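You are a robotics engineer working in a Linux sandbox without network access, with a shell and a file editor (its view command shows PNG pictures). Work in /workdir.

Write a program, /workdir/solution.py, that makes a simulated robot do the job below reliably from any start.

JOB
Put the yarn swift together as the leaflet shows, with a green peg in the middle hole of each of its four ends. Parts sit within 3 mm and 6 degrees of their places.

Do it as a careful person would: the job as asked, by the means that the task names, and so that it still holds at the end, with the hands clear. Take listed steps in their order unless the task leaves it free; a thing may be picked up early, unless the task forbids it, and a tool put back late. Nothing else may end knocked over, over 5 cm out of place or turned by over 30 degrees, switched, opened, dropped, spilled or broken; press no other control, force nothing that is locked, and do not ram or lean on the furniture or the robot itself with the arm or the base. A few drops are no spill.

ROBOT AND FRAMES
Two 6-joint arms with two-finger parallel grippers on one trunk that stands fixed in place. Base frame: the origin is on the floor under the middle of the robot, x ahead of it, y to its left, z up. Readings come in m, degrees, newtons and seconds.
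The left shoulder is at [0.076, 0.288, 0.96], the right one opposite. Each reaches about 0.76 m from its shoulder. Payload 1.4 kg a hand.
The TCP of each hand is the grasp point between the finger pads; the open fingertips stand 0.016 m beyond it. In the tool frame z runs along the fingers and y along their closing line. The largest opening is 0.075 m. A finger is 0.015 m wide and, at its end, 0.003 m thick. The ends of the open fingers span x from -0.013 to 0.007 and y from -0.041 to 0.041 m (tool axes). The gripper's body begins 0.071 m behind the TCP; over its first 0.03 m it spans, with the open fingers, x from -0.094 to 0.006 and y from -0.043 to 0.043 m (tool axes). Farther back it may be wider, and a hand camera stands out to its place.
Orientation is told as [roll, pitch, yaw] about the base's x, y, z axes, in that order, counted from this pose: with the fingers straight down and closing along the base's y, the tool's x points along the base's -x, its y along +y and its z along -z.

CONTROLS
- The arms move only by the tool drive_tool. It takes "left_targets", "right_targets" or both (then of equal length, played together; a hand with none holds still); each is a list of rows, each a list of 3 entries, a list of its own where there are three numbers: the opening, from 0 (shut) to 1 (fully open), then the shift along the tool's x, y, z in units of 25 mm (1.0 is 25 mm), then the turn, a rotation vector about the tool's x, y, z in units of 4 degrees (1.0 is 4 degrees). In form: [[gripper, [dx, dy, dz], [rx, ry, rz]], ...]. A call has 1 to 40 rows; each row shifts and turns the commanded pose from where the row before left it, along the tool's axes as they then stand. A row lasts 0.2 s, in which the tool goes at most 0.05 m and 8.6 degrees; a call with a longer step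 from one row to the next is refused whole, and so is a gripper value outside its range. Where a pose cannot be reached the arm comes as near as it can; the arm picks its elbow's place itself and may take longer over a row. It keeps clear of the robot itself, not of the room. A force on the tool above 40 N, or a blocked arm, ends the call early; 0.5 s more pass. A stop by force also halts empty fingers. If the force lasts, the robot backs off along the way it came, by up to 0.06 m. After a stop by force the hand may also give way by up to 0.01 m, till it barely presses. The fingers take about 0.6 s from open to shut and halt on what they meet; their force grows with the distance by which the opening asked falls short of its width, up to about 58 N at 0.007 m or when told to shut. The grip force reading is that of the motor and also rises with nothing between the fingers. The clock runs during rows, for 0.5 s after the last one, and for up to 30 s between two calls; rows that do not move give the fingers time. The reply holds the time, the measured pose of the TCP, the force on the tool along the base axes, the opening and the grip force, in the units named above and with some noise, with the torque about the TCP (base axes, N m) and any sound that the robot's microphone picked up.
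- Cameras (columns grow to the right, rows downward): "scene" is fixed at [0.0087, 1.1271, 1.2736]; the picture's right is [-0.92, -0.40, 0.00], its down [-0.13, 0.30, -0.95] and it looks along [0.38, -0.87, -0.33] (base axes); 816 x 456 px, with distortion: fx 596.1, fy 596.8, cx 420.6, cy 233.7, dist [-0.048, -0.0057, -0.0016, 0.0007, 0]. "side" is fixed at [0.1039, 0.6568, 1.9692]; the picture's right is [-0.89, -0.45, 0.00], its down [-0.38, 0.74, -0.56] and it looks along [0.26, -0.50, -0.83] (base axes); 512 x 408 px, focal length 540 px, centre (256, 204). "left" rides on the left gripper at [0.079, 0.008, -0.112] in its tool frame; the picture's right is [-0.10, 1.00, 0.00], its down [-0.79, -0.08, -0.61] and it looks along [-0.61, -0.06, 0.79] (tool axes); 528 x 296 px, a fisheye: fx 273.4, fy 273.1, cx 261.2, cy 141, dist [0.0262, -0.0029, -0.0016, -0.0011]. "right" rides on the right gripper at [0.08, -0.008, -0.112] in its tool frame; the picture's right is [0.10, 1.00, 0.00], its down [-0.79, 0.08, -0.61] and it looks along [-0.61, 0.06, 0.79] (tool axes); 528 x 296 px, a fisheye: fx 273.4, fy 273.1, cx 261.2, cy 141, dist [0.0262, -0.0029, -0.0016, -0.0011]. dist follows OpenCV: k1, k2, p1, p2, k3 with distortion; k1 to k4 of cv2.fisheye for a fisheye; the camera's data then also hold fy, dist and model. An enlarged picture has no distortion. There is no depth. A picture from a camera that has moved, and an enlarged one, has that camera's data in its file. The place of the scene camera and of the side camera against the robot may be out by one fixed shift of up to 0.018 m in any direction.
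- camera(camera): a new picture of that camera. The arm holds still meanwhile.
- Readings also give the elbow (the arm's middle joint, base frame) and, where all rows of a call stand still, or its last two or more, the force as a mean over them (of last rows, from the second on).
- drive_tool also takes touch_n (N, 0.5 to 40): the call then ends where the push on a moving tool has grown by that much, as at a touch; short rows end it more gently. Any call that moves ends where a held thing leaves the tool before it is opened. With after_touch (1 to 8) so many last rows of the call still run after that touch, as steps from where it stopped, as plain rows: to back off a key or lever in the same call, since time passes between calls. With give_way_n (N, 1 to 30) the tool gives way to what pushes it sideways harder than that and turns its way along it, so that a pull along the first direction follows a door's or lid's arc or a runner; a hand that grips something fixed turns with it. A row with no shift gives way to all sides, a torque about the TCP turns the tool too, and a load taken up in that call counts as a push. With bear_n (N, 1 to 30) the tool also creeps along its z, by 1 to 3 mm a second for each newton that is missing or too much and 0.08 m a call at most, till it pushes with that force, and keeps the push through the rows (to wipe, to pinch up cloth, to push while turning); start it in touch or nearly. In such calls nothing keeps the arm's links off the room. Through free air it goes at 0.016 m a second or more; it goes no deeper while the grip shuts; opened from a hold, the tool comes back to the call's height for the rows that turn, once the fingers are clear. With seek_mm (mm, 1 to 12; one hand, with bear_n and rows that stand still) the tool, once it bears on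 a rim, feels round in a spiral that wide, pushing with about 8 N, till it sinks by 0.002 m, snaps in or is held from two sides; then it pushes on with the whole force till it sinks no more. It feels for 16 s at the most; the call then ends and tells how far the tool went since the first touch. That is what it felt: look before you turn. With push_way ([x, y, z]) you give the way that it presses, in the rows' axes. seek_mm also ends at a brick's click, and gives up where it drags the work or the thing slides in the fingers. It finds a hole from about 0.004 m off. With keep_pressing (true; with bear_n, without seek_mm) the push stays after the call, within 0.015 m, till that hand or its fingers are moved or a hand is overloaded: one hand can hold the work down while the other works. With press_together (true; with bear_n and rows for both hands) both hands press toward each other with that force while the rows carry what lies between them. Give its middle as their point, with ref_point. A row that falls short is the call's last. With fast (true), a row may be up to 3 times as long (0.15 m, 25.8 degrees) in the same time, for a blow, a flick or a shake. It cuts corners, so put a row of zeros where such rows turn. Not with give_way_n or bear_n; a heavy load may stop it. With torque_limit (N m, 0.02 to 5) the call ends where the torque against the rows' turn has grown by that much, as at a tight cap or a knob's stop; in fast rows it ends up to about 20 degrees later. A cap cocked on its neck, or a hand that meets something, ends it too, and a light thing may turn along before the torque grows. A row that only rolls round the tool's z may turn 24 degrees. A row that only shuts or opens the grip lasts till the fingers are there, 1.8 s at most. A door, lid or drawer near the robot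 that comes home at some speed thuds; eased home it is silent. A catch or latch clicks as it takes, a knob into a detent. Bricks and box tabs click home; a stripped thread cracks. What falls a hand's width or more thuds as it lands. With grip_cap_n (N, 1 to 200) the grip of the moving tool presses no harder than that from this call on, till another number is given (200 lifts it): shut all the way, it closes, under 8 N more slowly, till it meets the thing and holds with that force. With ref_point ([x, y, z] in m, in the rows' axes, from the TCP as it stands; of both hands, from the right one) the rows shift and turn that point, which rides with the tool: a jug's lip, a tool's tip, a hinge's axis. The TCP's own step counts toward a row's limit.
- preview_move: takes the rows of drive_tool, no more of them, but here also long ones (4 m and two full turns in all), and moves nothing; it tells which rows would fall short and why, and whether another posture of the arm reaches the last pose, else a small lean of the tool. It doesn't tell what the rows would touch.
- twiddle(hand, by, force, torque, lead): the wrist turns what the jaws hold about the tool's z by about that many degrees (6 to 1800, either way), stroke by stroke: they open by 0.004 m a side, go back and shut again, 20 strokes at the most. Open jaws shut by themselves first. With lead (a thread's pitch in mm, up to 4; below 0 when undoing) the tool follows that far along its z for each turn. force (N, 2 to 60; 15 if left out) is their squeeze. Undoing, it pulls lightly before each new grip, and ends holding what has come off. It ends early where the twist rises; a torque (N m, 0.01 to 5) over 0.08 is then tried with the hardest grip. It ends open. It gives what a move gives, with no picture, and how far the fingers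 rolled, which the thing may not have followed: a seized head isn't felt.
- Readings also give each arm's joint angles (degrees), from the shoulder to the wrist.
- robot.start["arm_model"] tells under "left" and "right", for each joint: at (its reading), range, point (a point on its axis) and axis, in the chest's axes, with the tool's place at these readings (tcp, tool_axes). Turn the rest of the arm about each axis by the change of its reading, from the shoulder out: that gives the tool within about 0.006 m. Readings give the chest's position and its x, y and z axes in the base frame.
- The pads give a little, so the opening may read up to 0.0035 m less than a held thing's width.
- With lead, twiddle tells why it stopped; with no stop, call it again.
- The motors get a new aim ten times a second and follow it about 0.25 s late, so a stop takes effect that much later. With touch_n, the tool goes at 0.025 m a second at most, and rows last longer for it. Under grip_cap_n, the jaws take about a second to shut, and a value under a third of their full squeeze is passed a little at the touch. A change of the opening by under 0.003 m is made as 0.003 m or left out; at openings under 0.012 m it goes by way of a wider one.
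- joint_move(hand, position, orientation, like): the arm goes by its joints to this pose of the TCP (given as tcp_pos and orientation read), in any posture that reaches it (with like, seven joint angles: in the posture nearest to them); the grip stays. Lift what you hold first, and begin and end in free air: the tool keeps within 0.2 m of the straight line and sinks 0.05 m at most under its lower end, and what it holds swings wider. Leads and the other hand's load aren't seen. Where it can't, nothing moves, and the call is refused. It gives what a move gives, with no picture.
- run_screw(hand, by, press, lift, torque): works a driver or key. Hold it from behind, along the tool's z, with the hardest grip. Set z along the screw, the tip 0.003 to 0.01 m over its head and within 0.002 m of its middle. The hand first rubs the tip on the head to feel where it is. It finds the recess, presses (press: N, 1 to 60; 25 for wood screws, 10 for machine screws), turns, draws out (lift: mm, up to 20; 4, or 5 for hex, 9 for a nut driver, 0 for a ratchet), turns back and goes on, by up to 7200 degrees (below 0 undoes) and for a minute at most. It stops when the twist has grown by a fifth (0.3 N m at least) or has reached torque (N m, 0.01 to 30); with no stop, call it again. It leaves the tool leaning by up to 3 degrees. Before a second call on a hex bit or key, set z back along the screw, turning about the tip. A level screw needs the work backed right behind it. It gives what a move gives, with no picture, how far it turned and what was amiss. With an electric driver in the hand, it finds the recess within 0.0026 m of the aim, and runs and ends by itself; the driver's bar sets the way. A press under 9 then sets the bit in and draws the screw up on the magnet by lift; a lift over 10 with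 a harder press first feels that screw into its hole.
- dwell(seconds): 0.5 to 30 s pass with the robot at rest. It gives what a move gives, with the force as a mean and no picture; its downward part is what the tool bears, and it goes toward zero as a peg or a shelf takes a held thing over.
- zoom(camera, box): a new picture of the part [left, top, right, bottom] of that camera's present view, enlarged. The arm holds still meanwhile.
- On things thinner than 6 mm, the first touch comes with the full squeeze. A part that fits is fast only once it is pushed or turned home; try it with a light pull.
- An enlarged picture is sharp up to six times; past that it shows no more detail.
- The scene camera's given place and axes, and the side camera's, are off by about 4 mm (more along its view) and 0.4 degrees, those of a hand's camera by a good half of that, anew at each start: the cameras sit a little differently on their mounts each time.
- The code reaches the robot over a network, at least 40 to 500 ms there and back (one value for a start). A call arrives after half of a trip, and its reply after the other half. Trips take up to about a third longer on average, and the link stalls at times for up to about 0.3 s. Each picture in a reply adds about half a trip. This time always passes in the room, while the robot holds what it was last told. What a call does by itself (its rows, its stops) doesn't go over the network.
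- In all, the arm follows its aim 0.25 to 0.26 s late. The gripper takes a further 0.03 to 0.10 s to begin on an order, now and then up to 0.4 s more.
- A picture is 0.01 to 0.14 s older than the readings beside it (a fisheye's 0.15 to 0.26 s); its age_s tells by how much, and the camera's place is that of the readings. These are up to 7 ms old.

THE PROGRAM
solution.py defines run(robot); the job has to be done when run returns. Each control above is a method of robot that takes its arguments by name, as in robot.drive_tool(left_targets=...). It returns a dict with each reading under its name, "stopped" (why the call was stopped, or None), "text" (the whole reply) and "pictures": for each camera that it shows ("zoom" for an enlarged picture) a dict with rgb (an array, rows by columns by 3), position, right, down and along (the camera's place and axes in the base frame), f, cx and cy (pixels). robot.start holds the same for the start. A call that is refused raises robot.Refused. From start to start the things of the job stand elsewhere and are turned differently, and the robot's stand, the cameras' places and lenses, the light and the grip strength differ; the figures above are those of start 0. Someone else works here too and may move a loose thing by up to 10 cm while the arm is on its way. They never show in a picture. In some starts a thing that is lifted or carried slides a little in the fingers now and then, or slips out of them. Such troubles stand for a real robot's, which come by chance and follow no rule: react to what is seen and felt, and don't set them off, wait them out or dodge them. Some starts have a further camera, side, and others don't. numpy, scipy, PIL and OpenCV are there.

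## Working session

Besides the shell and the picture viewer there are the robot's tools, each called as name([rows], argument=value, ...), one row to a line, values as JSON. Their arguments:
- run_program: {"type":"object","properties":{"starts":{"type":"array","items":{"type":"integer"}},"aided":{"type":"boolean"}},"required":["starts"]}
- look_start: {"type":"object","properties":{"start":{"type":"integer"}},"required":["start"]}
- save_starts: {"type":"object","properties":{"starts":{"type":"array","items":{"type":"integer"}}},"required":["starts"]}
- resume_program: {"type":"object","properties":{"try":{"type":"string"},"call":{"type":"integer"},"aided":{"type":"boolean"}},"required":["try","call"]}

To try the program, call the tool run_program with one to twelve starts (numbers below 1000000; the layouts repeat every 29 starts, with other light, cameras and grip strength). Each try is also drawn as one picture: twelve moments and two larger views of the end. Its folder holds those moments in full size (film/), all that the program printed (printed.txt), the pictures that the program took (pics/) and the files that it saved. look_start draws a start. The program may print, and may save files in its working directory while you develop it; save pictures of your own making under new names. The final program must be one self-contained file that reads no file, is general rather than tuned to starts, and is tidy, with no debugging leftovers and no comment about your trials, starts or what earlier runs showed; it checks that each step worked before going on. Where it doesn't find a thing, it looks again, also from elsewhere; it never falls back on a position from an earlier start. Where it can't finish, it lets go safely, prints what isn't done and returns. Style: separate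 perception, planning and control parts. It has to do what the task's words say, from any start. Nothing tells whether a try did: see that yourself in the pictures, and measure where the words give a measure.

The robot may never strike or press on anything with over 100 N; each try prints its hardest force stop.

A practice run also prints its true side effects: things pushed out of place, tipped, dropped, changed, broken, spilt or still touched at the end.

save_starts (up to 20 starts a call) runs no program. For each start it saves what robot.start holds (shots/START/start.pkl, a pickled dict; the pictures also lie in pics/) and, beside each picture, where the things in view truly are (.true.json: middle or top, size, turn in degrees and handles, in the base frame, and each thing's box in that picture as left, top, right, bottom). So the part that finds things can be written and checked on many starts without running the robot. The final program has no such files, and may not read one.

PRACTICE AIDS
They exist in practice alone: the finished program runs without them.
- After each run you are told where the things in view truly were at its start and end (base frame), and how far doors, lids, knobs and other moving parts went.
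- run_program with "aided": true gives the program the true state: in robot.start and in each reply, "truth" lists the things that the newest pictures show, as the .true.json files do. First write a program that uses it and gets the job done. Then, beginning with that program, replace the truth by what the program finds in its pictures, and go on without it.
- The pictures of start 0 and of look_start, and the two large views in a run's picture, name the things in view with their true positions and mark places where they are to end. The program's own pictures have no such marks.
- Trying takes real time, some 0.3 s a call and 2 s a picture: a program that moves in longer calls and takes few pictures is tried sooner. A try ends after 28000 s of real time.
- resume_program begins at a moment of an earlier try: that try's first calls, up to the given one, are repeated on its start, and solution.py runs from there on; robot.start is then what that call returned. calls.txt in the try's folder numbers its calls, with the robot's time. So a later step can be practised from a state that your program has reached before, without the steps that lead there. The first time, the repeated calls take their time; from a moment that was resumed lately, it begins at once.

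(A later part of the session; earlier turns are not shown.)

```bash
cd /workdir; cat > summ.py <<'EOF'
import pickle, json, glob, sys
import numpy as np
for s in range(19):
    st = pickle.load(open(f'shots/{s}/start.pkl','rb'))
    seen = {}
    for f in glob.glob(f'shots/{s}/pics/*.true.json'):
        d = json.load(open(f))
        if isinstance(d, dict): d = d.get('things', d)
        for t in d:
            seen[(t['name'], tuple(t['centre']))] = t
    print('== start', s, list(st['pictures']), 'L', st['left_tcp_pos'], 'R', st['right_tcp_pos'], 'chest', st['chest position'], 'scene', st['pictures']['scene']['position'], st['pictures']['scene']['rgb'].shape, st['pictures']['scene']['f'])
    for k, t in sorted(seen.items()):
        print('   ', t['name'], t['centre'], t.get('size'), t.get('yaw'), t.get('tilt'))
EOF
head -c 1200 shots/0/pics/000_scene.true.json; echo; python3 summ.py
```

```text
{"time_s": 0.0, "things": [{"name": "swift base", "centre": [0.494, -0.008, 0.77], "size": [0.24, 0.034, 0.06], "yaw": -12.0, "tilt": 0, "foot_top_z": [0.74, 0.8], "box": [374, 247, 470, 287]}, {"name": "dark cross foot", "centre": [0.486, 0.196, 0.763], "size": [0.24, 0.034, 0.018], "yaw": -14.0, "tilt": 180, "foot_top_z": [0.754, 0.772], "box": [332, 277, 438, 324]}, {"name": "bearing disc", "centre": [0.653, -0.287, 0.752], "size": [0.048, 0.048, 0.012], "yaw": -36.0, "tilt": 0, "foot_top_z": [0.746, 0.758], "box": [399, 218, 416, 228]}, {"name": "swift arm", "centre": [0.505, 0.273, 0.763], "size": [0.32, 0.034, 0.018], "yaw": -14.0, "tilt": 0, "foot_top_z": [0.754, 0.772], "box": [288, 285, 430, 349]}, {"name": "swift arm", "centre": [0.524, 0.351, 0.763], "size": [0.32, 0.034, 0.018], "yaw": -14.0, "tilt": 180, "foot_top_z": [0.754, 0.772], "box": [255, 298, 400, 369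]}, {"name": "green yarn peg", "centre": [0.411, -0.324, 0.798], "size": [0.016, 0.016, 0.102], "yaw": -84.0, "tilt": 0, "foot_top_z": [0.747, 0.849], "box": [494, 194, 502, 227]}, {"name": "green yarn peg", "centre": [0.421, -0.423, 0.798], "size": [0.016, 0.016, 0.102], "yaw": -84.0, "tilt": 0, "foot_top_z": [0.
== start 0 ['scene', 'right', 'left', 'side'] L [0.324, 0.0792, 0.9622] R [0.2147, -0.5049, 0.994] chest [0.0001, 0.0001, 0.9601] scene [0.0087 1.1271 1.2736] (456, 816, 3) 596.1
    bearing disc [0.653, -0.287, 0.752] [0.048, 0.048, 0.012] -36.0 0
    closet door [0.377, -0.766, 1.056] None None None
    dark cross foot [0.486, 0.196, 0.763] [0.24, 0.034, 0.018] -14.0 180
    green yarn peg [0.411, -0.324, 0.798] [0.016, 0.016, 0.102] -84.0 0
    green yarn peg [0.421, -0.423, 0.798] [0.016, 0.016, 0.102] -84.0 0
    green yarn peg [0.51, -0.313, 0.798] [0.016, 0.016, 0.102] -84.0 0
    green yarn peg [0.521, -0.412, 0.798] [0.016, 0.016, 0.102] -84.0 0
    swift arm [0.505, 0.273, 0.763] [0.32, 0.034, 0.018] -14.0 0
    swift arm [0.524, 0.351, 0.763] [0.32, 0.034, 0.018] -14.0 180
    swift bar board [0.505, 0.273, 0.747] [0.25, 0.33, 0.014] -104.0 0
    swift base [0.494, -0.008, 0.77] [0.24, 0.034, 0.06] -12.0 0
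    swift peg board [0.516, -0.373, 0.752] [0.25, 0.33, 0.024] -84.0 0
== start 1 ['scene', 'right', 'left', 'side'] L [0.297, 0.4016, 0.9604] R [0.3699, -0.2881, 0.9611] chest [0.0001, 0.0002, 0.9599] scene [0.5632 0.8536 1.2404] (456, 816, 3) 504.2
    bearing disc [0.55, -0.354, 0.752] [0.048, 0.048, 0.012] -74.0 0
    closet door [0.327, -0.716, 1.056] None None None
    dark cross foot [0.459, 0.229, 0.763] [0.24, 0.034, 0.018] 2.0 180
    green yarn peg [0.34, -0.33, 0.798] [0.016, 0.016, 0.102] -98.0 0
    green yarn peg [0.354, -0.231, 0.798] [0.016, 0.016, 0.102] -98.0 0
    green yarn peg [0.439, -0.344, 0.798] [0.016, 0.016, 0.102] -98.0 0
    green yarn peg [0.453, -0.245, 0.798] [0.016, 0.016, 0.102] -98.0 0
    swift arm [0.453, 0.388, 0.763] [0.32, 0.034, 0.018] 2.0 180
    swift arm [0.539, 0.32, 0.763] [0.32, 0.034, 0.018] 6.0 0
    swift bar board [0.456, 0.309, 0.747] [0.25, 0.33, 0.014] -88.0 0
    swift base [0.441, -0.059, 0.77] [0.24, 0.034, 0.06] 149.0 0
    swift peg board [0.444, -0.305, 0.752] [0.25, 0.33, 0.024] -98.0 0
== start 2 ['scene', 'right', 'left', 'side'] L [0.3094, 0.1237, 0.9615] R [0.261, -0.4653, 1.0163] chest [-0.0001, -0.0001, 0.9601] scene [0.1096 1.2758 1.1961] (456, 816, 3) 596.1
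    bearing disc [0.57, -0.18, 0.752] [0.048, 0.048, 0.012] 65.0 0
    closet door [0.377, -0.616, 1.056] None None None
    dark cross foot [0.491, 0.337, 0.763] [0.24, 0.034, 0.018] 1.0 180
    green yarn peg [0.4, -0.23, 0.798] [0.016, 0.016, 0.102] -91.0 0
    green yarn peg [0.402, -0.13, 0.798] [0.016, 0.016, 0.102] -91.0 0
    green yarn peg [0.5, -0.232, 0.798] [0.016, 0.016, 0.102] -91.0 0
    green yarn peg [0.502, -0.132, 0.798] [0.016, 0.016, 0.102] -91.0 0
    swift arm [0.488, 0.497, 0.763] [0.32, 0.034, 0.018] 1.0 180
    swift arm [0.49, 0.417, 0.763] [0.32, 0.034, 0.018] 1.0 0
    swift bar board [0.49, 0.417, 0.747] [0.25, 0.33, 0.014] -89.0 0
    swift base [0.541, 0.052, 0.77] [0.24, 0.034, 0.06] 13.0 0
    swift peg board [0.501, -0.192, 0.752] [0.25, 0.33, 0.024] -91.0 0
== start 3 ['scene', 'right', 'left', 'side'] L [0.2597, 0.4679, 1.0228] R [0.2658, -0.461, 0.96] chest [-0.0, -0.0, 0.9601] scene [-0.4977 -0.7865  1.238 ] (456, 816, 3) 596.1
    bearing disc [0.647, -0.143, 0.752] [0.048, 0.048, 0.012] -78.0 0
    closet door [0.377, -0.666, 1.056] None None None
    dark cross foot [0.529, 0.28, 0.763] [0.24, 0.034, 0.018] 5.0 180
    green yarn peg [0.406, -0.197, 0.798] [0.016, 0.016, 0.102] -80.0 0
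    green yarn peg [0.423, -0.295, 0.798] [0.016, 0.016, 0.102] -80.0 0
    green yarn peg [0.505, -0.18, 0.798] [0.016, 0.016, 0.102] -80.0 0
    green yarn peg [0.522, -0.278, 0.798] [0.016, 0.016, 0.102] -80.0 0
    swift arm [0.514, 0.44, 0.763] [0.32, 0.034, 0.018] 5.0 180
    swift arm [0.522, 0.36, 0.763] [0.32, 0.034, 0.018] 5.0 0
    swift bar board [0.522, 0.36, 0.747] [0.25, 0.33, 0.014] -85.0 0
    swift base [0.546, 0.168, 0.77] [0.24, 0.034, 0.06] 5.0 0
    swift peg board [0.515, -0.239, 0.752] [0.25, 0.33, 0.024] -80.0 0
== start 4 ['scene', 'right', 'left', 'side'] L [0.2856, 0.4252, 0.959] R [0.2311, -0.4975, 0.9614] chest [0.0, 0.0, 0.9599] scene [0.7255 0.874  1.2434] (456, 816, 3) 489.6
    bearing disc [0.692, -0.359, 0.752] [0.048, 0.048, 0.012] -99.0 0
    closet door [0.427, -0.716, 1.056] None None None
    dark cross foot [0.581, 0.25, 0.763] [0.24, 0.034, 0.018] 6.0 180
    green yarn peg [0.448, -0.261, 0.798] [0.016, 0.016, 0.102] -89.0 0
    green yarn peg [0.45, -0.361, 0.798] [0.016, 0.016, 0.102] -89.0 0
    green yarn peg [0.548, -0.26, 0.798] [0.016, 0.016, 0.102] -89.0 0
    green yarn peg [0.55, -0.36, 0.798] [0.016, 0.016, 0.102] -89.0 0
    swift arm [0.563, 0.409, 0.763] [0.32, 0.034, 0.018] 6.0 180
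    swift arm [0.572, 0.329, 0.763] [0.32, 0.034, 0.018] 6.0 0
    swift bar board [0.572, 0.329, 0.747] [0.25, 0.33, 0.014] -84.0 0
    swift base [0.535, 0.044, 0.77] [0.24, 0.034, 0.06] 62.0 0
    swift peg board [0.549, -0.32, 0.752] [0.25, 0.33, 0.024] -89.0 0
== start 5 ['scene', 'right', 'left', 'side'] L [0.3112, 0.3638, 0.958] R [0.3187, -0.4073, 0.9614] chest [-0.0001, -0.0, 0.9599] scene [-0.436  -0.8461  1.4385] (456, 816, 3) 596.1
    bearing disc [0.76, -0.444, 0.746] [0.048, 0.048, 0.012] 76.0 0
    closet door [0.377, -0.816, 1.056] None None None
    dark cross foot [0.481, 0.141, 0.763] [0.24, 0.034, 0.018] -7.0 180
    green yarn peg [0.39, -0.432, 0.798] [0.016, 0.016, 0.102] -93.0 0
    green yarn peg [0.396, -0.332, 0.798] [0.016, 0.016, 0.102] -93.0 0
    green yarn peg [0.49, -0.437, 0.798] [0.016, 0.016, 0.102] -93.0 0
    green yarn peg [0.496, -0.338, 0.798] [0.016, 0.016, 0.102] -93.0 0
    swift arm [0.491, 0.221, 0.763] [0.32, 0.034, 0.018] -7.0 0
    swift arm [0.5, 0.3, 0.763] [0.32, 0.034, 0.018] -7.0 180
    swift bar board [0.491, 0.221, 0.747] [0.25, 0.33, 0.014] -97.0 0
    swift base [0.483, -0.217, 0.77] [0.24, 0.034, 0.06] -175.0 0
    swift peg board [0.492, -0.398, 0.752] [0.25, 0.33, 0.024] -93.0 0
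== start 6 ['scene', 'right', 'left', 'side'] L [0.3145, 0.1149, 0.9615] R [0.2585, -0.4679, 0.9806] chest [-0.0001, 0.0, 0.9599] scene [-0.0966  1.2346  1.3026] (456, 816, 3) 596.1
    bearing disc [0.582, -0.154, 0.752] [0.048, 0.048, 0.012] -4.0 0
    closet door [0.327, -0.616, 1.056] None None None
    dark cross foot [0.444, 0.331, 0.763] [0.24, 0.034, 0.018] -11.0 180
    green yarn peg [0.344, -0.16, 0.798] [0.016, 0.016, 0.102] -90.0 0
    green yarn peg [0.345, -0.26, 0.798] [0.016, 0.016, 0.102] -90.0 0
    green yarn peg [0.444, -0.159, 0.798] [0.016, 0.016, 0.102] -90.0 0
    green yarn peg [0.445, -0.259, 0.798] [0.016, 0.016, 0.102] -90.0 0
    swift arm [0.458, 0.409, 0.763] [0.32, 0.034, 0.018] -11.0 0
    swift arm [0.473, 0.488, 0.763] [0.32, 0.034, 0.018] -11.0 180
    swift bar board [0.458, 0.409, 0.747] [0.25, 0.33, 0.014] -101.0 0
    swift base [0.49, 0.051, 0.77] [0.24, 0.034, 0.06] -37.0 0
    swift peg board [0.445, -0.219, 0.752] [0.25, 0.33, 0.024] -90.0 0
== start 7 ['scene', 'right', 'left', 'side'] L [0.278, 0.4373, 0.9591] R [0.3488, -0.1809, 0.9609] chest [-0.0, 0.0002, 0.96] scene [0.6763 1.2679 1.2489] (456, 816, 3) 596.1
    bearing disc [0.521, -0.293, 0.752] [0.048, 0.048, 0.012] 179.0 0
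    dark cross foot [0.4, 0.28, 0.763] [0.24, 0.034, 0.018] 5.0 180
    green yarn peg [0.315, -0.208, 0.798] [0.016, 0.016, 0.102] -87.0 0
    green yarn peg [0.32, -0.308, 0.798] [0.016, 0.016, 0.102] -87.0 0
    green yarn peg [0.415, -0.203, 0.798] [0.016, 0.016, 0.102] -87.0 0
    green yarn peg [0.42, -0.303, 0.798] [0.016, 0.016, 0.102] -87.0 0
    swift arm [0.385, 0.44, 0.763] [0.32, 0.034, 0.018] 5.0 180
    swift arm [0.393, 0.36, 0.763] [0.32, 0.034, 0.018] 5.0 0
    swift bar board [0.393, 0.36, 0.747] [0.25, 0.33, 0.014] -85.0 0
    swift base [0.494, 0.075, 0.77] [0.24, 0.034, 0.06] 46.0 0
    swift peg board [0.418, -0.263, 0.752] [0.25, 0.33, 0.024] -87.0 0
    yarn swift leaflet [0.723, 0.026, 0.873] [0.42, 0.193, 0.265] -87.0 0
== start 8 ['scene', 'right', 'left', 'side'] L [0.3092, 0.1243, 0.9927] R [0.2941, -0.1584, 1.0088] chest [-0.0001, -0.0002, 0.9599] scene [0.4804 1.0312 1.1402] (456, 816, 3) 587.2
    bearing disc [0.521, -0.159, 0.752] [0.048, 0.048, 0.012] 141.0 0
    dark cross foot [0.405, 0.315, 0.763] [0.24, 0.034, 0.018] -7.0 180
    green yarn peg [0.303, -0.297, 0.798] [0.016, 0.016, 0.102] -95.0 0
    green yarn peg [0.312, -0.198, 0.798] [0.016, 0.016, 0.102] -95.0 0
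    green yarn peg [0.402, -0.306, 0.798] [0.016, 0.016, 0.102] -95.0 0
    green yarn peg [0.411, -0.207, 0.798] [0.016, 0.016, 0.102] -95.0 0
    swift arm [0.415, 0.395, 0.763] [0.32, 0.034, 0.018] -7.0 0
    swift arm [0.424, 0.474, 0.763] [0.32, 0.034, 0.018] -7.0 180
    swift bar board [0.415, 0.395, 0.747] [0.25, 0.33, 0.014] -97.0 0
    swift base [0.379, 0.008, 0.77] [0.24, 0.034, 0.06] 123.0 0
    swift peg board [0.406, -0.266, 0.752] [0.25, 0.33, 0.024] -95.0 0
== start 9 ['scene', 'right', 'left', 'side'] L [0.2818, 0.4334, 0.9599] R [0.3514, -0.1781, 0.961] chest [-0.0, 0.0001, 0.9601] scene [0.3812 0.9655 1.1434] (456, 816, 3) 596.0
    bearing disc [0.612, -0.124, 0.749] [0.048, 0.048, 0.012] -95.0 8
    dark cross foot [0.454, 0.302, 0.763] [0.24, 0.034, 0.018] 2.0 180
    green yarn peg [0.378, -0.213, 0.798] [0.016, 0.016, 0.102] -88.0 0
    green yarn peg [0.38, -0.313, 0.798] [0.016, 0.016, 0.102] -88.0 0
    green yarn peg [0.478, -0.21, 0.798] [0.016, 0.016, 0.102] -88.0 0
    green yarn peg [0.48, -0.31, 0.798] [0.016, 0.016, 0.102] -88.0 0
    swift arm [0.449, 0.462, 0.763] [0.32, 0.034, 0.018] 2.0 180
    swift arm [0.452, 0.382, 0.763] [0.32, 0.034, 0.018] 2.0 0
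    swift bar board [0.452, 0.382, 0.747] [0.25, 0.33, 0.014] -88.0 0
    swift base [0.408, -0.045, 0.77] [0.24, 0.034, 0.06] 162.0 0
    swift peg board [0.479, -0.27, 0.752] [0.25, 0.33, 0.024] -88.0 0
== start 10 ['scene', 'right', 'left', 'side'] L [0.3106, 0.368, 0.9579] R [0.1774, -0.5324, 1.0235] chest [0.0001, -0.0, 0.9601] scene [0.6936 1.1182 1.1372] (456, 816, 3) 596.1
    bearing disc [0.538, -0.352, 0.752] [0.048, 0.048, 0.012] 51.0 0
    closet door [0.277, -0.816, 1.056] None None None
    dark cross foot [0.388, 0.149, 0.763] [0.24, 0.034, 0.018] 1.0 180
    green yarn peg [0.32, -0.353, 0.798] [0.016, 0.016, 0.102] -85.0 0
    green yarn peg [0.329, -0.452, 0.798] [0.016, 0.016, 0.102] -85.0 0
    green yarn peg [0.419, -0.344, 0.798] [0.016, 0.016, 0.102] -85.0 0
    green yarn peg [0.428, -0.443, 0.798] [0.016, 0.016, 0.102] -85.0 0
    swift arm [0.386, 0.309, 0.763] [0.32, 0.034, 0.018] 1.0 180
    swift arm [0.387, 0.229, 0.763] [0.32, 0.034, 0.018] 1.0 0
    swift bar board [0.387, 0.229, 0.747] [0.25, 0.33, 0.014] -89.0 0
    swift base [0.35, -0.062, 0.77] [0.24, 0.034, 0.06] -98.0 0
    swift peg board [0.425, -0.404, 0.752] [0.25, 0.33, 0.024] -85.0 0
== start 11 ['scene', 'right', 'left', 'side'] L [0.2977, 0.406, 0.9598] R [0.2125, -0.5128, 1.0064] chest [0.0001, 0.0001, 0.9601] scene [0.7061 0.8322 1.2924] (456, 816, 3) 488.8
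    bearing disc [0.775, -0.391, 0.746] [0.048, 0.048, 0.012] 41.0 0
    closet door [0.427, -0.766, 1.056] None None None
    dark cross foot [0.569, 0.204, 0.763] [0.24, 0.034, 0.018] 4.0 180
    green yarn peg [0.439, -0.411, 0.798] [0.016, 0.016, 0.102] -92.0 0
    green yarn peg [0.442, -0.311, 0.798] [0.016, 0.016, 0.102] -92.0 0
    green yarn peg [0.539, -0.415, 0.798] [0.016, 0.016, 0.102] -92.0 0
    green yarn peg [0.542, -0.315, 0.798] [0.016, 0.016, 0.102] -92.0 0
    swift arm [0.558, 0.363, 0.763] [0.32, 0.034, 0.018] 4.0 180
    swift arm [0.563, 0.283, 0.763] [0.32, 0.034, 0.018] 4.0 0
    swift bar board [0.563, 0.283, 0.747] [0.25, 0.33, 0.014] -86.0 0
    swift base [0.575, -0.043, 0.77] [0.24, 0.034, 0.06] -118.0 0
    swift peg board [0.54, -0.375, 0.752] [0.25, 0.33, 0.024] -92.0 0
== start 12 ['scene', 'right', 'left', 'side'] L [0.2864, 0.4283, 1.0045] R [0.3659, -0.289, 0.9612] chest [-0.0001, -0.0, 0.9601] scene [0.8481 0.7778 1.244 ] (456, 816, 3) 528.4
    bearing disc [0.606, -0.195, 0.752] [0.048, 0.048, 0.012] 154.0 0
    closet door [0.327, -0.716, 1.056] None None None
    dark cross foot [0.436, 0.238, 0.763] [0.24, 0.034, 0.018] 0.0 180
    green yarn peg [0.355, -0.27, 0.798] [0.016, 0.016, 0.102] -85.0 0
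    green yarn peg [0.363, -0.369, 0.798] [0.016, 0.016, 0.102] -85.0 0
    green yarn peg [0.455, -0.262, 0.798] [0.016, 0.016, 0.102] -85.0 0
    green yarn peg [0.462, -0.361, 0.798] [0.016, 0.016, 0.102] -85.0 0
    swift arm [0.435, 0.318, 0.763] [0.32, 0.034, 0.018] 0.0 0
    swift arm [0.435, 0.398, 0.763] [0.32, 0.034, 0.018] 0.0 180
    swift bar board [0.435, 0.318, 0.747] [0.25, 0.33, 0.014] -90.0 0
    swift base [0.438, 0.037, 0.77] [0.24, 0.034, 0.06] 10.0 0
    swift peg board [0.459, -0.321, 0.752] [0.25, 0.33, 0.024] -85.0 0
== start 13 ['scene', 'right', 'left', 'side'] L [0.2814, 0.4297, 0.9581] R [0.2362, -0.4944, 0.9606] chest [0.0, -0.0, 0.9599] scene [0.9306 0.7713 1.0666] (456, 816, 3) 568.4
    bearing disc [0.609, -0.168, 0.749] [0.048, 0.048, 0.012] -88.0 8
    closet door [0.377, -0.716, 1.056] None None None
    dark cross foot [0.488, 0.238, 0.763] [0.24, 0.034, 0.018] 2.0 180
    green yarn peg [0.412, -0.342, 0.798] [0.016, 0.016, 0.102] -93.0 0
    green yarn peg [0.417, -0.242, 0.798] [0.016, 0.016, 0.102] -93.0 0
    green yarn peg [0.512, -0.347, 0.798] [0.016, 0.016, 0.102] -93.0 0
    green yarn peg [0.517, -0.247, 0.798] [0.016, 0.016, 0.102] -93.0 0
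    swift arm [0.469, 0.337, 0.763] [0.32, 0.034, 0.018] -173.0 0
    swift arm [0.483, 0.398, 0.763] [0.32, 0.034, 0.018] 2.0 180
    swift bar board [0.486, 0.318, 0.747] [0.25, 0.33, 0.014] -88.0 0
    swift base [0.446, 0.01, 0.77] [0.24, 0.034, 0.06] 0.0 0
    swift peg board [0.514, -0.307, 0.752] [0.25, 0.33, 0.024] -93.0 0
== start 14 ['scene', 'right', 'left', 'side'] L [0.2674, 0.453, 1.0164] R [0.3388, -0.2006, 0.961] chest [0.0, 0.0001, 0.9599] scene [0.2538 1.3232 1.2904] (456, 816, 3) 596.1
    bearing disc [0.669, -0.235, 0.752] [0.048, 0.048, 0.012] -48.0 0
    closet door [0.377, -0.616, 1.056] None None None
    dark cross foot [0.495, 0.349, 0.763] [0.24, 0.034, 0.018] 2.0 180
    green yarn peg [0.407, -0.238, 0.798] [0.016, 0.016, 0.102] -92.0 0
    green yarn peg [0.41, -0.138, 0.798] [0.016, 0.016, 0.102] -92.0 0
    green yarn peg [0.507, -0.241, 0.798] [0.016, 0.016, 0.102] -92.0 0
    green yarn peg [0.51, -0.141, 0.798] [0.016, 0.016, 0.102] -92.0 0
    swift arm [0.489, 0.509, 0.763] [0.32, 0.034, 0.018] 2.0 180
    swift arm [0.492, 0.429, 0.763] [0.32, 0.034, 0.018] 2.0 0
    swift bar board [0.492, 0.429, 0.747] [0.25, 0.33, 0.014] -88.0 0
    swift base [0.497, 0.041, 0.77] [0.24, 0.034, 0.06] -12.0 0
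    swift peg board [0.508, -0.201, 0.752] [0.25, 0.33, 0.024] -92.0 0
== start 15 ['scene', 'right', 'left', 'side'] L [0.2837, 0.4267, 0.998] R [0.234, -0.4969, 0.9862] chest [0.0, -0.0, 0.9601] scene [0.8523 0.7647 1.2043] (456, 816, 3) 500.3
    bearing disc [0.66, -0.242, 0.746] [0.048, 0.048, 0.012] 127.0 0
    closet door [0.327, -0.716, 1.056] None None None
    dark cross foot [0.448, 0.243, 0.763] [0.24, 0.034, 0.018] 5.0 180
    green yarn peg [0.355, -0.355, 0.798] [0.016, 0.016, 0.102] -90.0 0
    green yarn peg [0.355, -0.255, 0.798] [0.016, 0.016, 0.102] -90.0 0
    green yarn peg [0.455, -0.355, 0.798] [0.016, 0.016, 0.102] -90.0 0
    green yarn peg [0.455, -0.255, 0.798] [0.016, 0.016, 0.102] -90.0 0
    swift arm [0.417, 0.33, 0.763] [0.32, 0.034, 0.018] 11.0 0
    swift arm [0.433, 0.403, 0.763] [0.32, 0.034, 0.018] 5.0 180
    swift bar board [0.441, 0.323, 0.747] [0.25, 0.33, 0.014] -85.0 0
    swift base [0.457, 0.047, 0.77] [0.24, 0.034, 0.06] 34.0 0
    swift peg board [0.455, -0.315, 0.752] [0.25, 0.33, 0.024] -90.0 0
== start 16 ['scene', 'right', 'left', 'side'] L [0.3233, 0.0806, 0.9623] R [0.2956, -0.1553, 1.0118] chest [0.0, 0.0001, 0.9601] scene [0.19   1.3201 1.1305] (456, 816, 3) 596.1
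    bearing disc [0.549, -0.11, 0.746] [0.048, 0.048, 0.012] 18.0 0
    dark cross foot [0.402, 0.288, 0.763] [0.24, 0.034, 0.018] 5.0 180
    green yarn peg [0.305, -0.305, 0.798] [0.016, 0.016, 0.102] -90.0 0
    green yarn peg [0.305, -0.205, 0.798] [0.016, 0.016, 0.102] -90.0 0
    green yarn peg [0.405, -0.305, 0.798] [0.016, 0.016, 0.102] -90.0 0
    green yarn peg [0.405, -0.205, 0.798] [0.016, 0.016, 0.102] -90.0 0
    swift arm [0.389, 0.448, 0.763] [0.32, 0.034, 0.018] 5.0 180
    swift arm [0.503, 0.375, 0.762] [0.32, 0.034, 0.018] -1.0 4
    swift bar board [0.396, 0.368, 0.747] [0.25, 0.33, 0.014] -85.0 0
    swift base [0.466, 0.01, 0.77] [0.24, 0.034, 0.06] -158.0 0
    swift peg board [0.405, -0.265, 0.752] [0.25, 0.33, 0.024] -90.0 0
    yarn swift leaflet [0.756, 0.045, 0.873] [0.42, 0.193, 0.265] -98.0 0
== start 17 ['scene', 'right', 'left', 'side'] L [0.2618, 0.4581, 0.9891] R [0.26, -0.4663, 0.9601] chest [0.0, -0.0001, 0.9599] scene [0.6593 0.97   1.2714] (456, 816, 3) 464.2
    bearing disc [0.655, -0.209, 0.752] [0.048, 0.048, 0.012] 101.0 0
    closet door [0.377, -0.616, 1.056] None None None
    dark cross foot [0.528, 0.355, 0.763] [0.24, 0.034, 0.018] 14.0 180
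    green yarn peg [0.39, -0.245, 0.798] [0.016, 0.016, 0.102] -93.0 0
    green yarn peg [0.396, -0.145, 0.798] [0.016, 0.016, 0.102] -93.0 0
    green yarn peg [0.49, -0.251, 0.798] [0.016, 0.016, 0.102] -93.0 0
    green yarn peg [0.496, -0.151, 0.798] [0.016, 0.016, 0.102] -93.0 0
    swift arm [0.488, 0.51, 0.763] [0.32, 0.034, 0.018] 14.0 180
    swift arm [0.508, 0.433, 0.763] [0.32, 0.034, 0.018] 14.0 0
    swift bar board [0.508, 0.433, 0.747] [0.25, 0.33, 0.014] -76.0 0
    swift base [0.598, 0.077, 0.77] [0.24, 0.034, 0.06] -75.0 0
    swift peg board [0.492, -0.211, 0.752] [0.25, 0.33, 0.024] -93.0 0
== start 18 ['scene', 'right', 'left', 'side'] L [0.354, 0.1728, 0.9613] R [0.2546, -0.4675, 1.0076] chest [0.0002, 0.0, 0.9599] scene [-0.9061  0.9392  1.5907] (456, 816, 3) 596.1
    bearing disc [0.548, -0.249, 0.752] [0.048, 0.048, 0.012] 4.0 0
    closet door [0.327, -0.616, 1.056] None None None
    dark cross foot [0.465, 0.332, 0.763] [0.24, 0.034, 0.018] 4.0 180
    green yarn peg [0.362, -0.252, 0.798] [0.016, 0.016, 0.102] -96.0 0
    green yarn peg [0.373, -0.153, 0.798] [0.016, 0.016, 0.102] -96.0 0
    green yarn peg [0.462, -0.263, 0.798] [0.016, 0.016, 0.102] -96.0 0
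    green yarn peg [0.473, -0.164, 0.798] [0.016, 0.016, 0.102] -96.0 0
    swift arm [0.454, 0.491, 0.763] [0.32, 0.034, 0.018] 4.0 180
    swift arm [0.459, 0.412, 0.763] [0.32, 0.034, 0.018] 4.0 0
    swift bar board [0.459, 0.412, 0.747] [0.25, 0.33, 0.014] -86.0 0
    swift base [0.512, 0.088, 0.77] [0.24, 0.034, 0.06] 123.0 0
    swift peg board [0.466, -0.223, 0.752] [0.25, 0.33, 0.024] -96.0 0
```

```bash
cd /workdir; mkdir -p dev; cat > dev/mont.py <<'EOF'
import cv2, numpy as np, sys
def mont(files, out, cols, w=None, labels=None):
    ims=[cv2.imread(f) if isinstance(f,str) else f for f in files]
    if w: ims=[cv2.resize(i,(w,int(i.shape[0]*w/i.shape[1])),interpolation=cv2.INTER_AREA if w<i.shape[1] else cv2.INTER_CUBIC) for i in ims]
    H=max(i.shape[0] for i in ims); W=max(i.shape[1] for i in ims)
    rows=(len(ims)+cols-1)//cols
    M=np.zeros((rows*H,cols*W,3),np.uint8)
    for k,i in enumerate(ims):
        r,c=divmod(k,cols); M[r*H:r*H+i.shape[0],c*W:c*W+i.shape[1]]=i
        if labels: cv2.putText(M,str(labels[k]),(c*W+4,r*H+16),0,0.5,(0,255,255),1)
    cv2.imwrite(out,M)
if __name__=='__main__':
    out=sys.argv[1]; cols=int(sys.argv[2]); w=int(sys.argv[3]); fs=sys.argv[4:]
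    mont(fs,out,cols,w or None,labels=[f.split('/')[-1][:-4] if len(set(x.split('/')[-1] for x in fs))==len(fs) else f.split('/')[1] for f in fs])
EOF
python3 dev/mont.py dev/m1.png 3 620 $(for i in 1 2 3 4 5 7 9 10 11 13 16 18; do echo shots/$i/pics/000_scene.png; done)
python3 dev/mont.py dev/m2.png 4 460 $(for i in 1 2 3 4 5 7 9 10 11 13 16 18; do echo shots/$i/pics/000_side.png; done)
```

```text
(no output)
```

View /workdir/dev/m1.png

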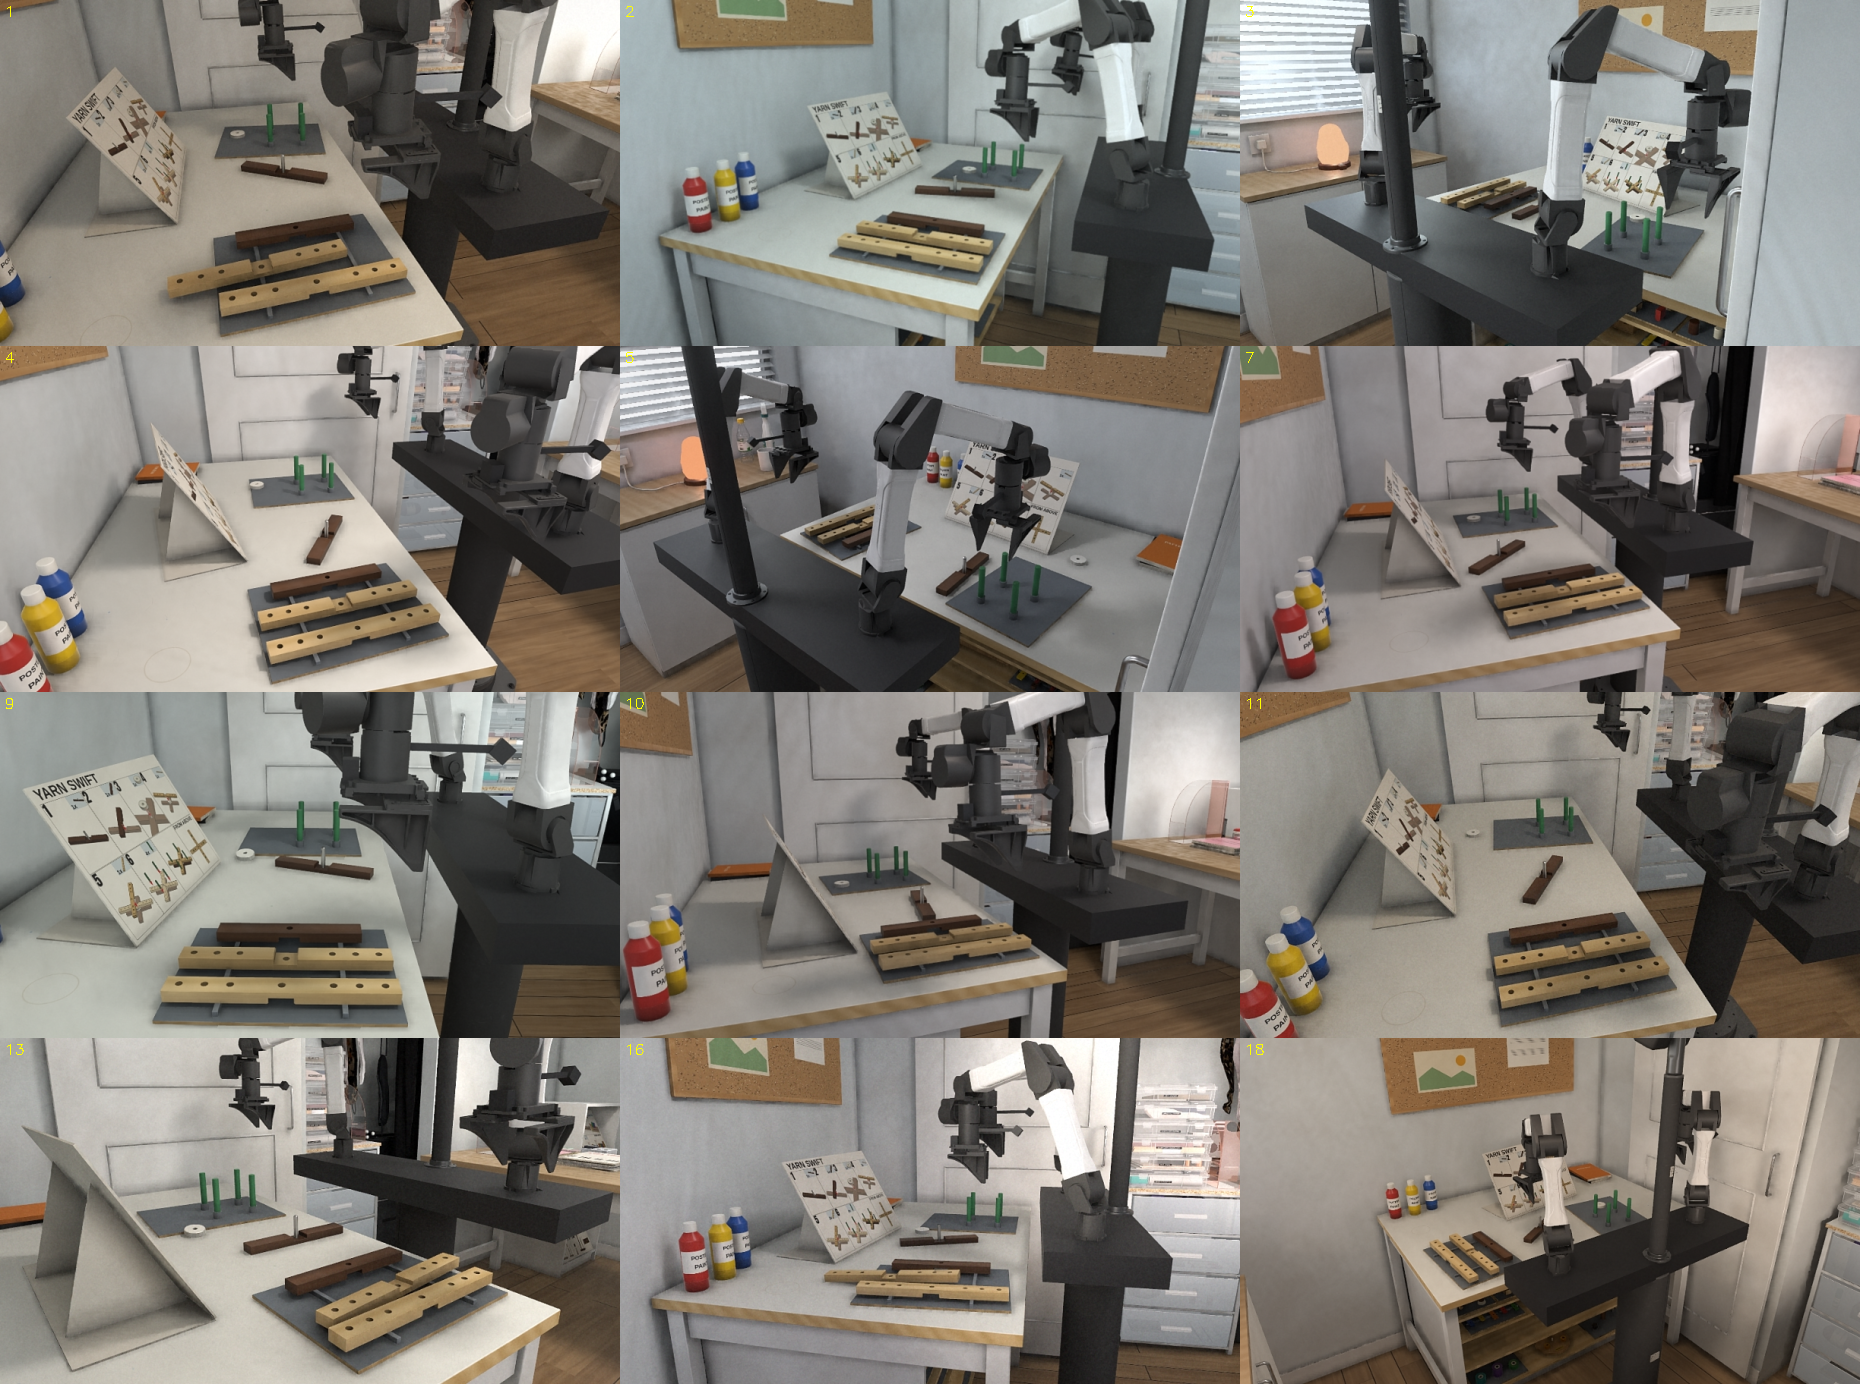

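View /workdir/dev/m2.png

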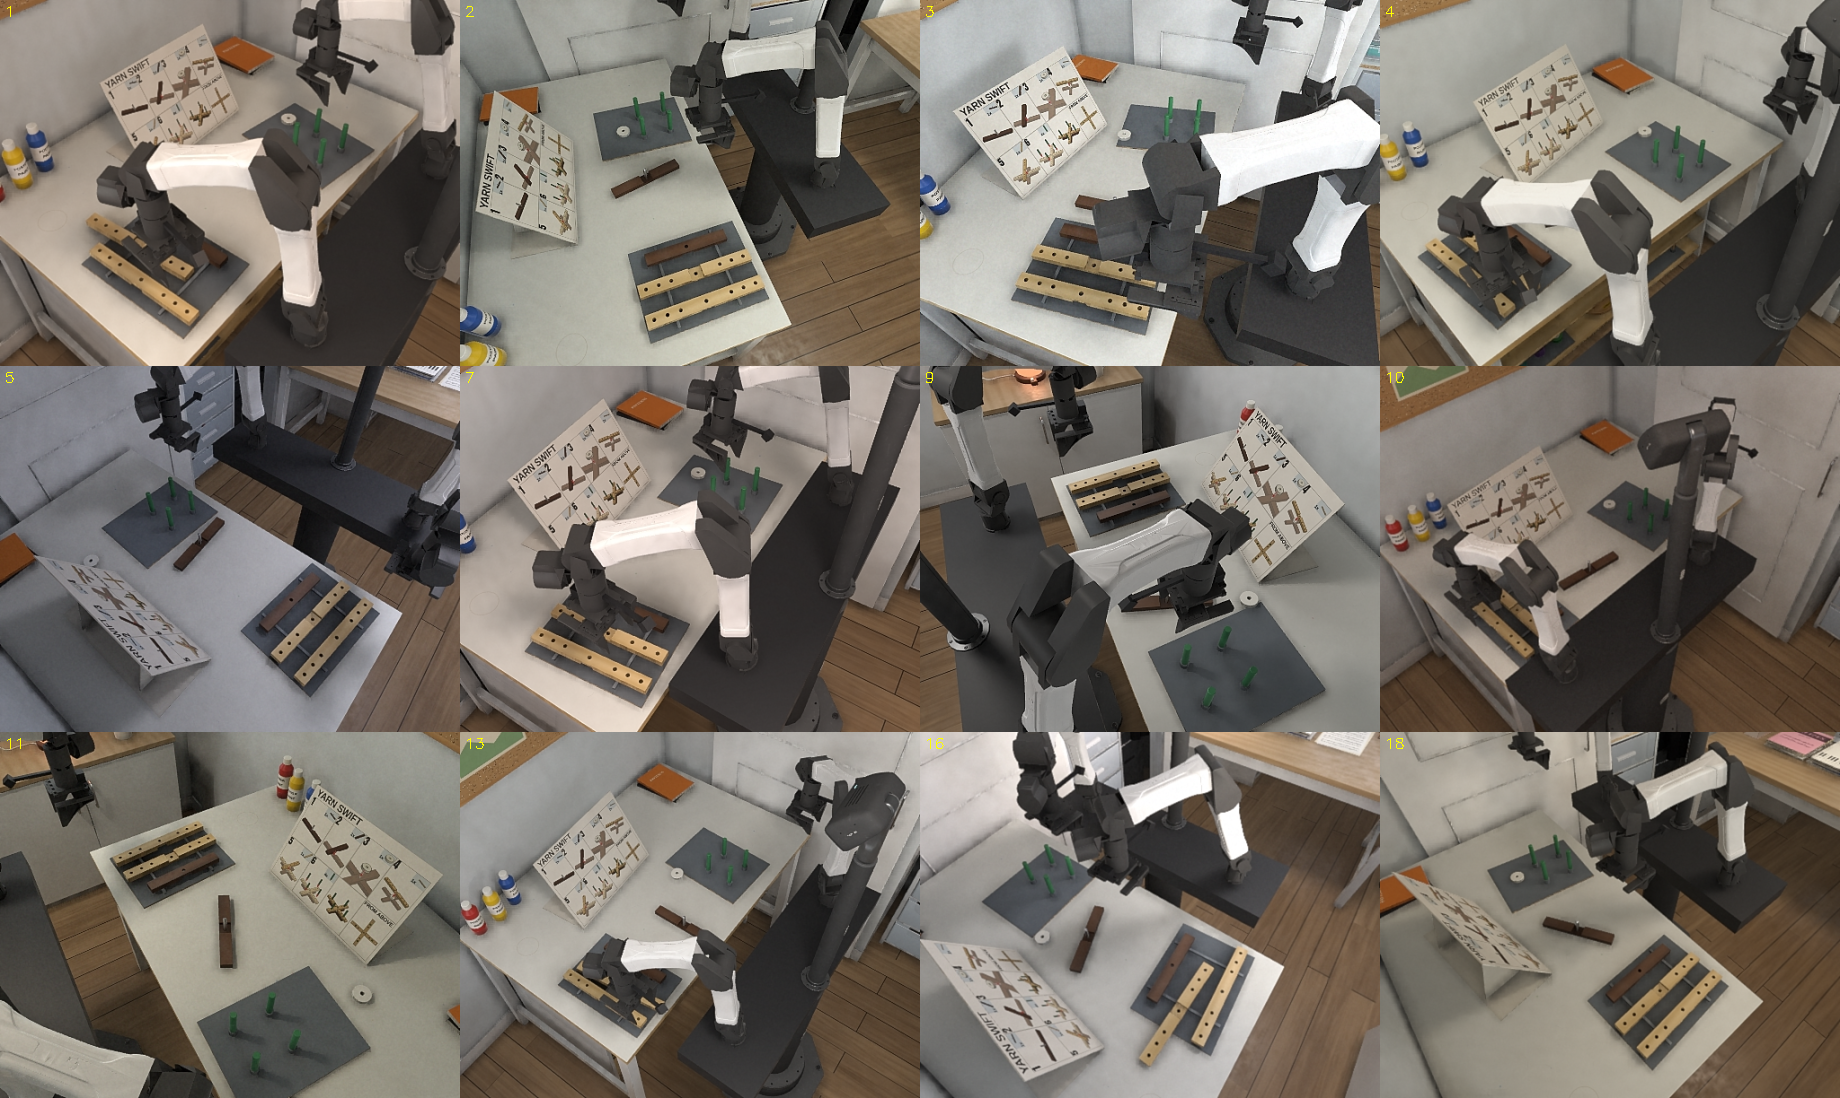

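```bash
cd /workdir; cat > dev/kin0.py <<'EOF'
import pickle, numpy as np
from scipy.spatial.transform import Rotation as Rot
np.set_printoptions(precision=4, suppress=True, linewidth=160)
def model(st, side):
    m = st['arm_model'][side]
    return m
def fk(m, q):
    T = np.eye(4)
    pts=[]
    for i in range(7):
        a = np.array(m['axis'][i]); 
        if not a.any(): continue
        a/=np.linalg.norm(a)
        R = Rot.from_rotvec(a*np.radians(q[i]-m['at'][i])).as_matrix(); p=np.array(m['point'][i])
        pts.append((T[:3,:3]@p+T[:3,3], T[:3,:3]@a))
        J=np.eye(4); J[:3,:3]=R; J[:3,3]=p-R@p
        T=T@J
    M=np.eye(4); M[:3,:3]=np.array(m['tool_axes']).T; M[:3,3]=m['tcp']
    return T@M, pts
for s in (0,1,5):
    st = pickle.load(open(f'shots/{s}/start.pkl','rb'))
    for side in ('left','right'):
        m=model(st,side)
        T,pts=fk(m,[0,0,0,90,90,90,0])
        print(s,side); print(T[:3]); 
        for p,a in pts: print('  ',p,a)
        c=st['pictures'][side]
        Rt=Rot.from_euler('xyz',st[side+'_orientation'],degrees=True).as_matrix()@np.diag([-1,1,-1.])
        print(' cam', Rt.T@(c['position']-np.array(st[side+'_tcp_pos'])), Rt.T@c['right'],Rt.T@c['down'],Rt.T@c['along'], c['f'],c['cx'],c['cy'],c['dist'], c['rgb'].shape)
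EOF
python3 dev/kin0.py
```

```text
0 left
[[-1.      0.0001 -0.      0.281 ]
 [ 0.0001  1.     -0.0001  0.3   ]
 [ 0.     -0.0001 -1.      0.0838]]
   [ 0.06    0.3    -0.0409] [ 0.  0. -1.]
   [0.08 0.3  0.  ] [0.0001 1.     0.    ]
   [0.08  0.3   0.264] [ 0.0001  1.     -0.    ]
   [0.325 0.3   0.324] [0.0001 1.     0.    ]
   [0.3645 0.3    0.25  ] [ 1.     -0.0001  0.    ]
   [0.325  0.3    0.2147] [0.     0.0001 1.    ]
 cam [ 0.0803  0.008  -0.1102] [-0.0979  0.9953 -0.0011] [-0.7878 -0.0781 -0.6111] [-0.6081 -0.0589  0.7916] 273.4 261.2 141.0 [ 0.0262 -0.0029 -0.0016 -0.0011] (296, 528, 3)
0 right
[[-1.     -0.0001  0.0001  0.281 ]
 [-0.0001  1.     -0.     -0.3   ]
 [-0.0001 -0.     -1.0001  0.0838]]
   [ 0.06   -0.3    -0.0409] [0. 0. 1.]
   [ 0.08 -0.3   0.  ] [-0.0001  1.      0.    ]
   [ 0.08   -0.2999  0.264 ] [-0.0001  1.     -0.    ]
   [ 0.325  -0.2999  0.324 ] [-0.0001  1.     -0.    ]
   [ 0.3645 -0.3     0.25  ] [-1.     -0.0001 -0.0001]
   [ 0.325  -0.3     0.2147] [ 0.0001 -0.     -1.    ]
 cam [ 0.0796 -0.0079 -0.1116] [ 0.0982  0.9952 -0.0026] [-0.7874  0.0762 -0.6117] [-0.6086  0.0621  0.791 ] 273.4 261.2 141.0 [ 0.0262 -0.0029 -0.0016 -0.0011] (296, 528, 3)
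1 left
[[-1.      0.0001  0.      0.281 ]
 [ 0.0001  1.     -0.      0.3   ]
 [ 0.0001 -0.     -1.      0.0837]]
   [ 0.06    0.3    -0.0409] [ 0.  0. -1.]
   [ 0.0801  0.3    -0.    ] [0. 1. 0.]
   [0.0801 0.3    0.264 ] [ 0.  1. -0.]
   [0.325  0.3    0.3239] [0. 1. 0.]
   [0.3646 0.2999 0.25  ] [ 1. -0. -0.]
   [0.325  0.3    0.2146] [-0.  0.  1.]
 cam [ 0.0803  0.0074 -0.1103] [-0.0964  0.9954  0.0003] [-0.7865 -0.0759 -0.6129] [-0.61   -0.0593  0.7902] 273.4 261.2 141.0 [ 0.0262 -0.0029 -0.0016 -0.0011] (296, 528, 3)
1 right
[[-1.     -0.      0.      0.281 ]
 [-0.      1.      0.     -0.3   ]
 [-0.0001  0.     -1.      0.0837]]
   [ 0.06   -0.3    -0.0409] [0. 0. 1.]
   [ 0.08   -0.2999  0.    ] [0.0001 1.     0.    ]
   [ 0.08   -0.2999  0.264 ] [0.0001 1.     0.    ]
   [ 0.325  -0.2999  0.324 ] [0.0001 1.     0.    ]
   [ 0.3645 -0.3     0.25  ] [-1.      0.0001 -0.    ]
   [ 0.325  -0.3     0.2147] [ 0.  0. -1.]
 cam [ 0.0797 -0.0079 -0.1117] [0.0992 0.995  0.0018] [-0.7865  0.0796 -0.6125] [-0.6097  0.0593  0.7904] 273.4 261.2 141.0 [ 0.0262 -0.0029 -0.0016 -0.0011] (296, 528, 3)
5 left
[[-1.      0.0001 -0.0001  0.2809]
 [ 0.      1.      0.      0.3   ]
 [ 0.0001  0.     -1.      0.0837]]
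   [ 0.06    0.3    -0.0409] [ 0.  0. -1.]
   [0.08 0.3  0.  ] [-0.  1.  0.]
   [0.08   0.2999 0.264 ] [-0.  1.  0.]
   [0.325  0.2999 0.324 ] [-0.  1.  0.]
   [0.3645 0.3    0.2499] [ 1.  0. -0.]
   [0.3249 0.3    0.2147] [ 0.0001 -0.      1.    ]
 cam [ 0.0787  0.0081 -0.111 ] [-0.0971  0.9952  0.0003] [-0.7879 -0.0766 -0.6111] [-0.6081 -0.0595  0.7916] 273.4 261.2 141.0 [ 0.0262 -0.0029 -0.0016 -0.0011] (296, 528, 3)
5 right
[[-1.     -0.0001  0.0001  0.2811]
 [-0.0001  1.      0.     -0.2999]
 [-0.0002  0.     -1.      0.0837]]
   [ 0.06   -0.3    -0.0409] [0. 0. 1.]
   [ 0.08 -0.3   0.  ] [-0.  1.  0.]
   [ 0.08  -0.3    0.264] [-0.  1. -0.]
   [ 0.325  -0.2999  0.324 ] [-0.  1.  0.]
   [ 0.3645 -0.3     0.25  ] [-1.     -0.     -0.0002]
   [ 0.325  -0.3     0.2147] [ 0.0001  0.     -1.    ]
 cam [ 0.0794 -0.008  -0.1117] [0.0977 0.9952 0.0006] [-0.7871  0.0776 -0.6121] [-0.6092  0.0593  0.7908] 273.4 261.2 141.0 [ 0.0262 -0.0029 -0.0016 -0.0011] (296, 528, 3)
```

```bash
cd /workdir; cat > solution.py <<'EOF'
import pickle, time
import numpy as np
from scipy.spatial.transform import Rotation as Rot
np.set_printoptions(precision=4, suppress=True, linewidth=160)
def show(tag, r, h='left'):
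    print(tag, 't', r.get('time_s'), r.get('stopped'), r[h+'_tcp_pos'], r[h+'_orientation'], r[h+'_force'], r[h+'_joint angles'], list(r.get('pictures',{})))
def run(robot):
    show('start', robot.start)
    t=time.time()
    r = robot.drive_tool(left_targets=[[1,[0,0,0],[0,0,0]]])
    print(r['text']); print(list(r), time.time()-t)
    show('zero', r)
    r = robot.joint_move(hand='left', position=[0.40,0.27,0.93], orientation=[0,-10,0])
    print(r['text'])
    show('jm', r)
    r = robot.dwell(seconds=1); show('dwell', r)
    r = robot.drive_tool(left_targets=[[1,[0,0,0],[0,0,0]]]); show('zero', r)
    for k in range(6):
        r = robot.drive_tool(left_targets=[[1,[0,0.04,0],[0,0,0]]]); show('y+1', r)
    for k in range(6):
        r = robot.drive_tool(left_targets=[[1,[0,-0.04,0],[0,0,0]]]); show('y-1', r)
    for k in range(4):
        r = robot.drive_tool(left_targets=[[1,[0,0,0.08],[0,0,0]]]); show('z+2', r)
    for k in range(4):
        r = robot.drive_tool(left_targets=[[1,[0,0,-0.08],[0,0,0]]]); show('z-2', r)
    for k in range(4):
        r = robot.drive_tool(left_targets=[[1,[0.08,0,0],[0,0,0]]]); show('x+2', r)
    for k in range(4):
        r = robot.drive_tool(left_targets=[[1,[-0.08,0,0],[0,0,0]]]); show('x-2', r)
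    r = robot.preview_move(left_targets=[[1,[-12,0,0],[0,0,0]]]); print(r['text'])
    r = robot.camera(camera='left'); print(r['text'], list(r))
    print(time.time()-t)
EOF
```

```text
(no output)
```

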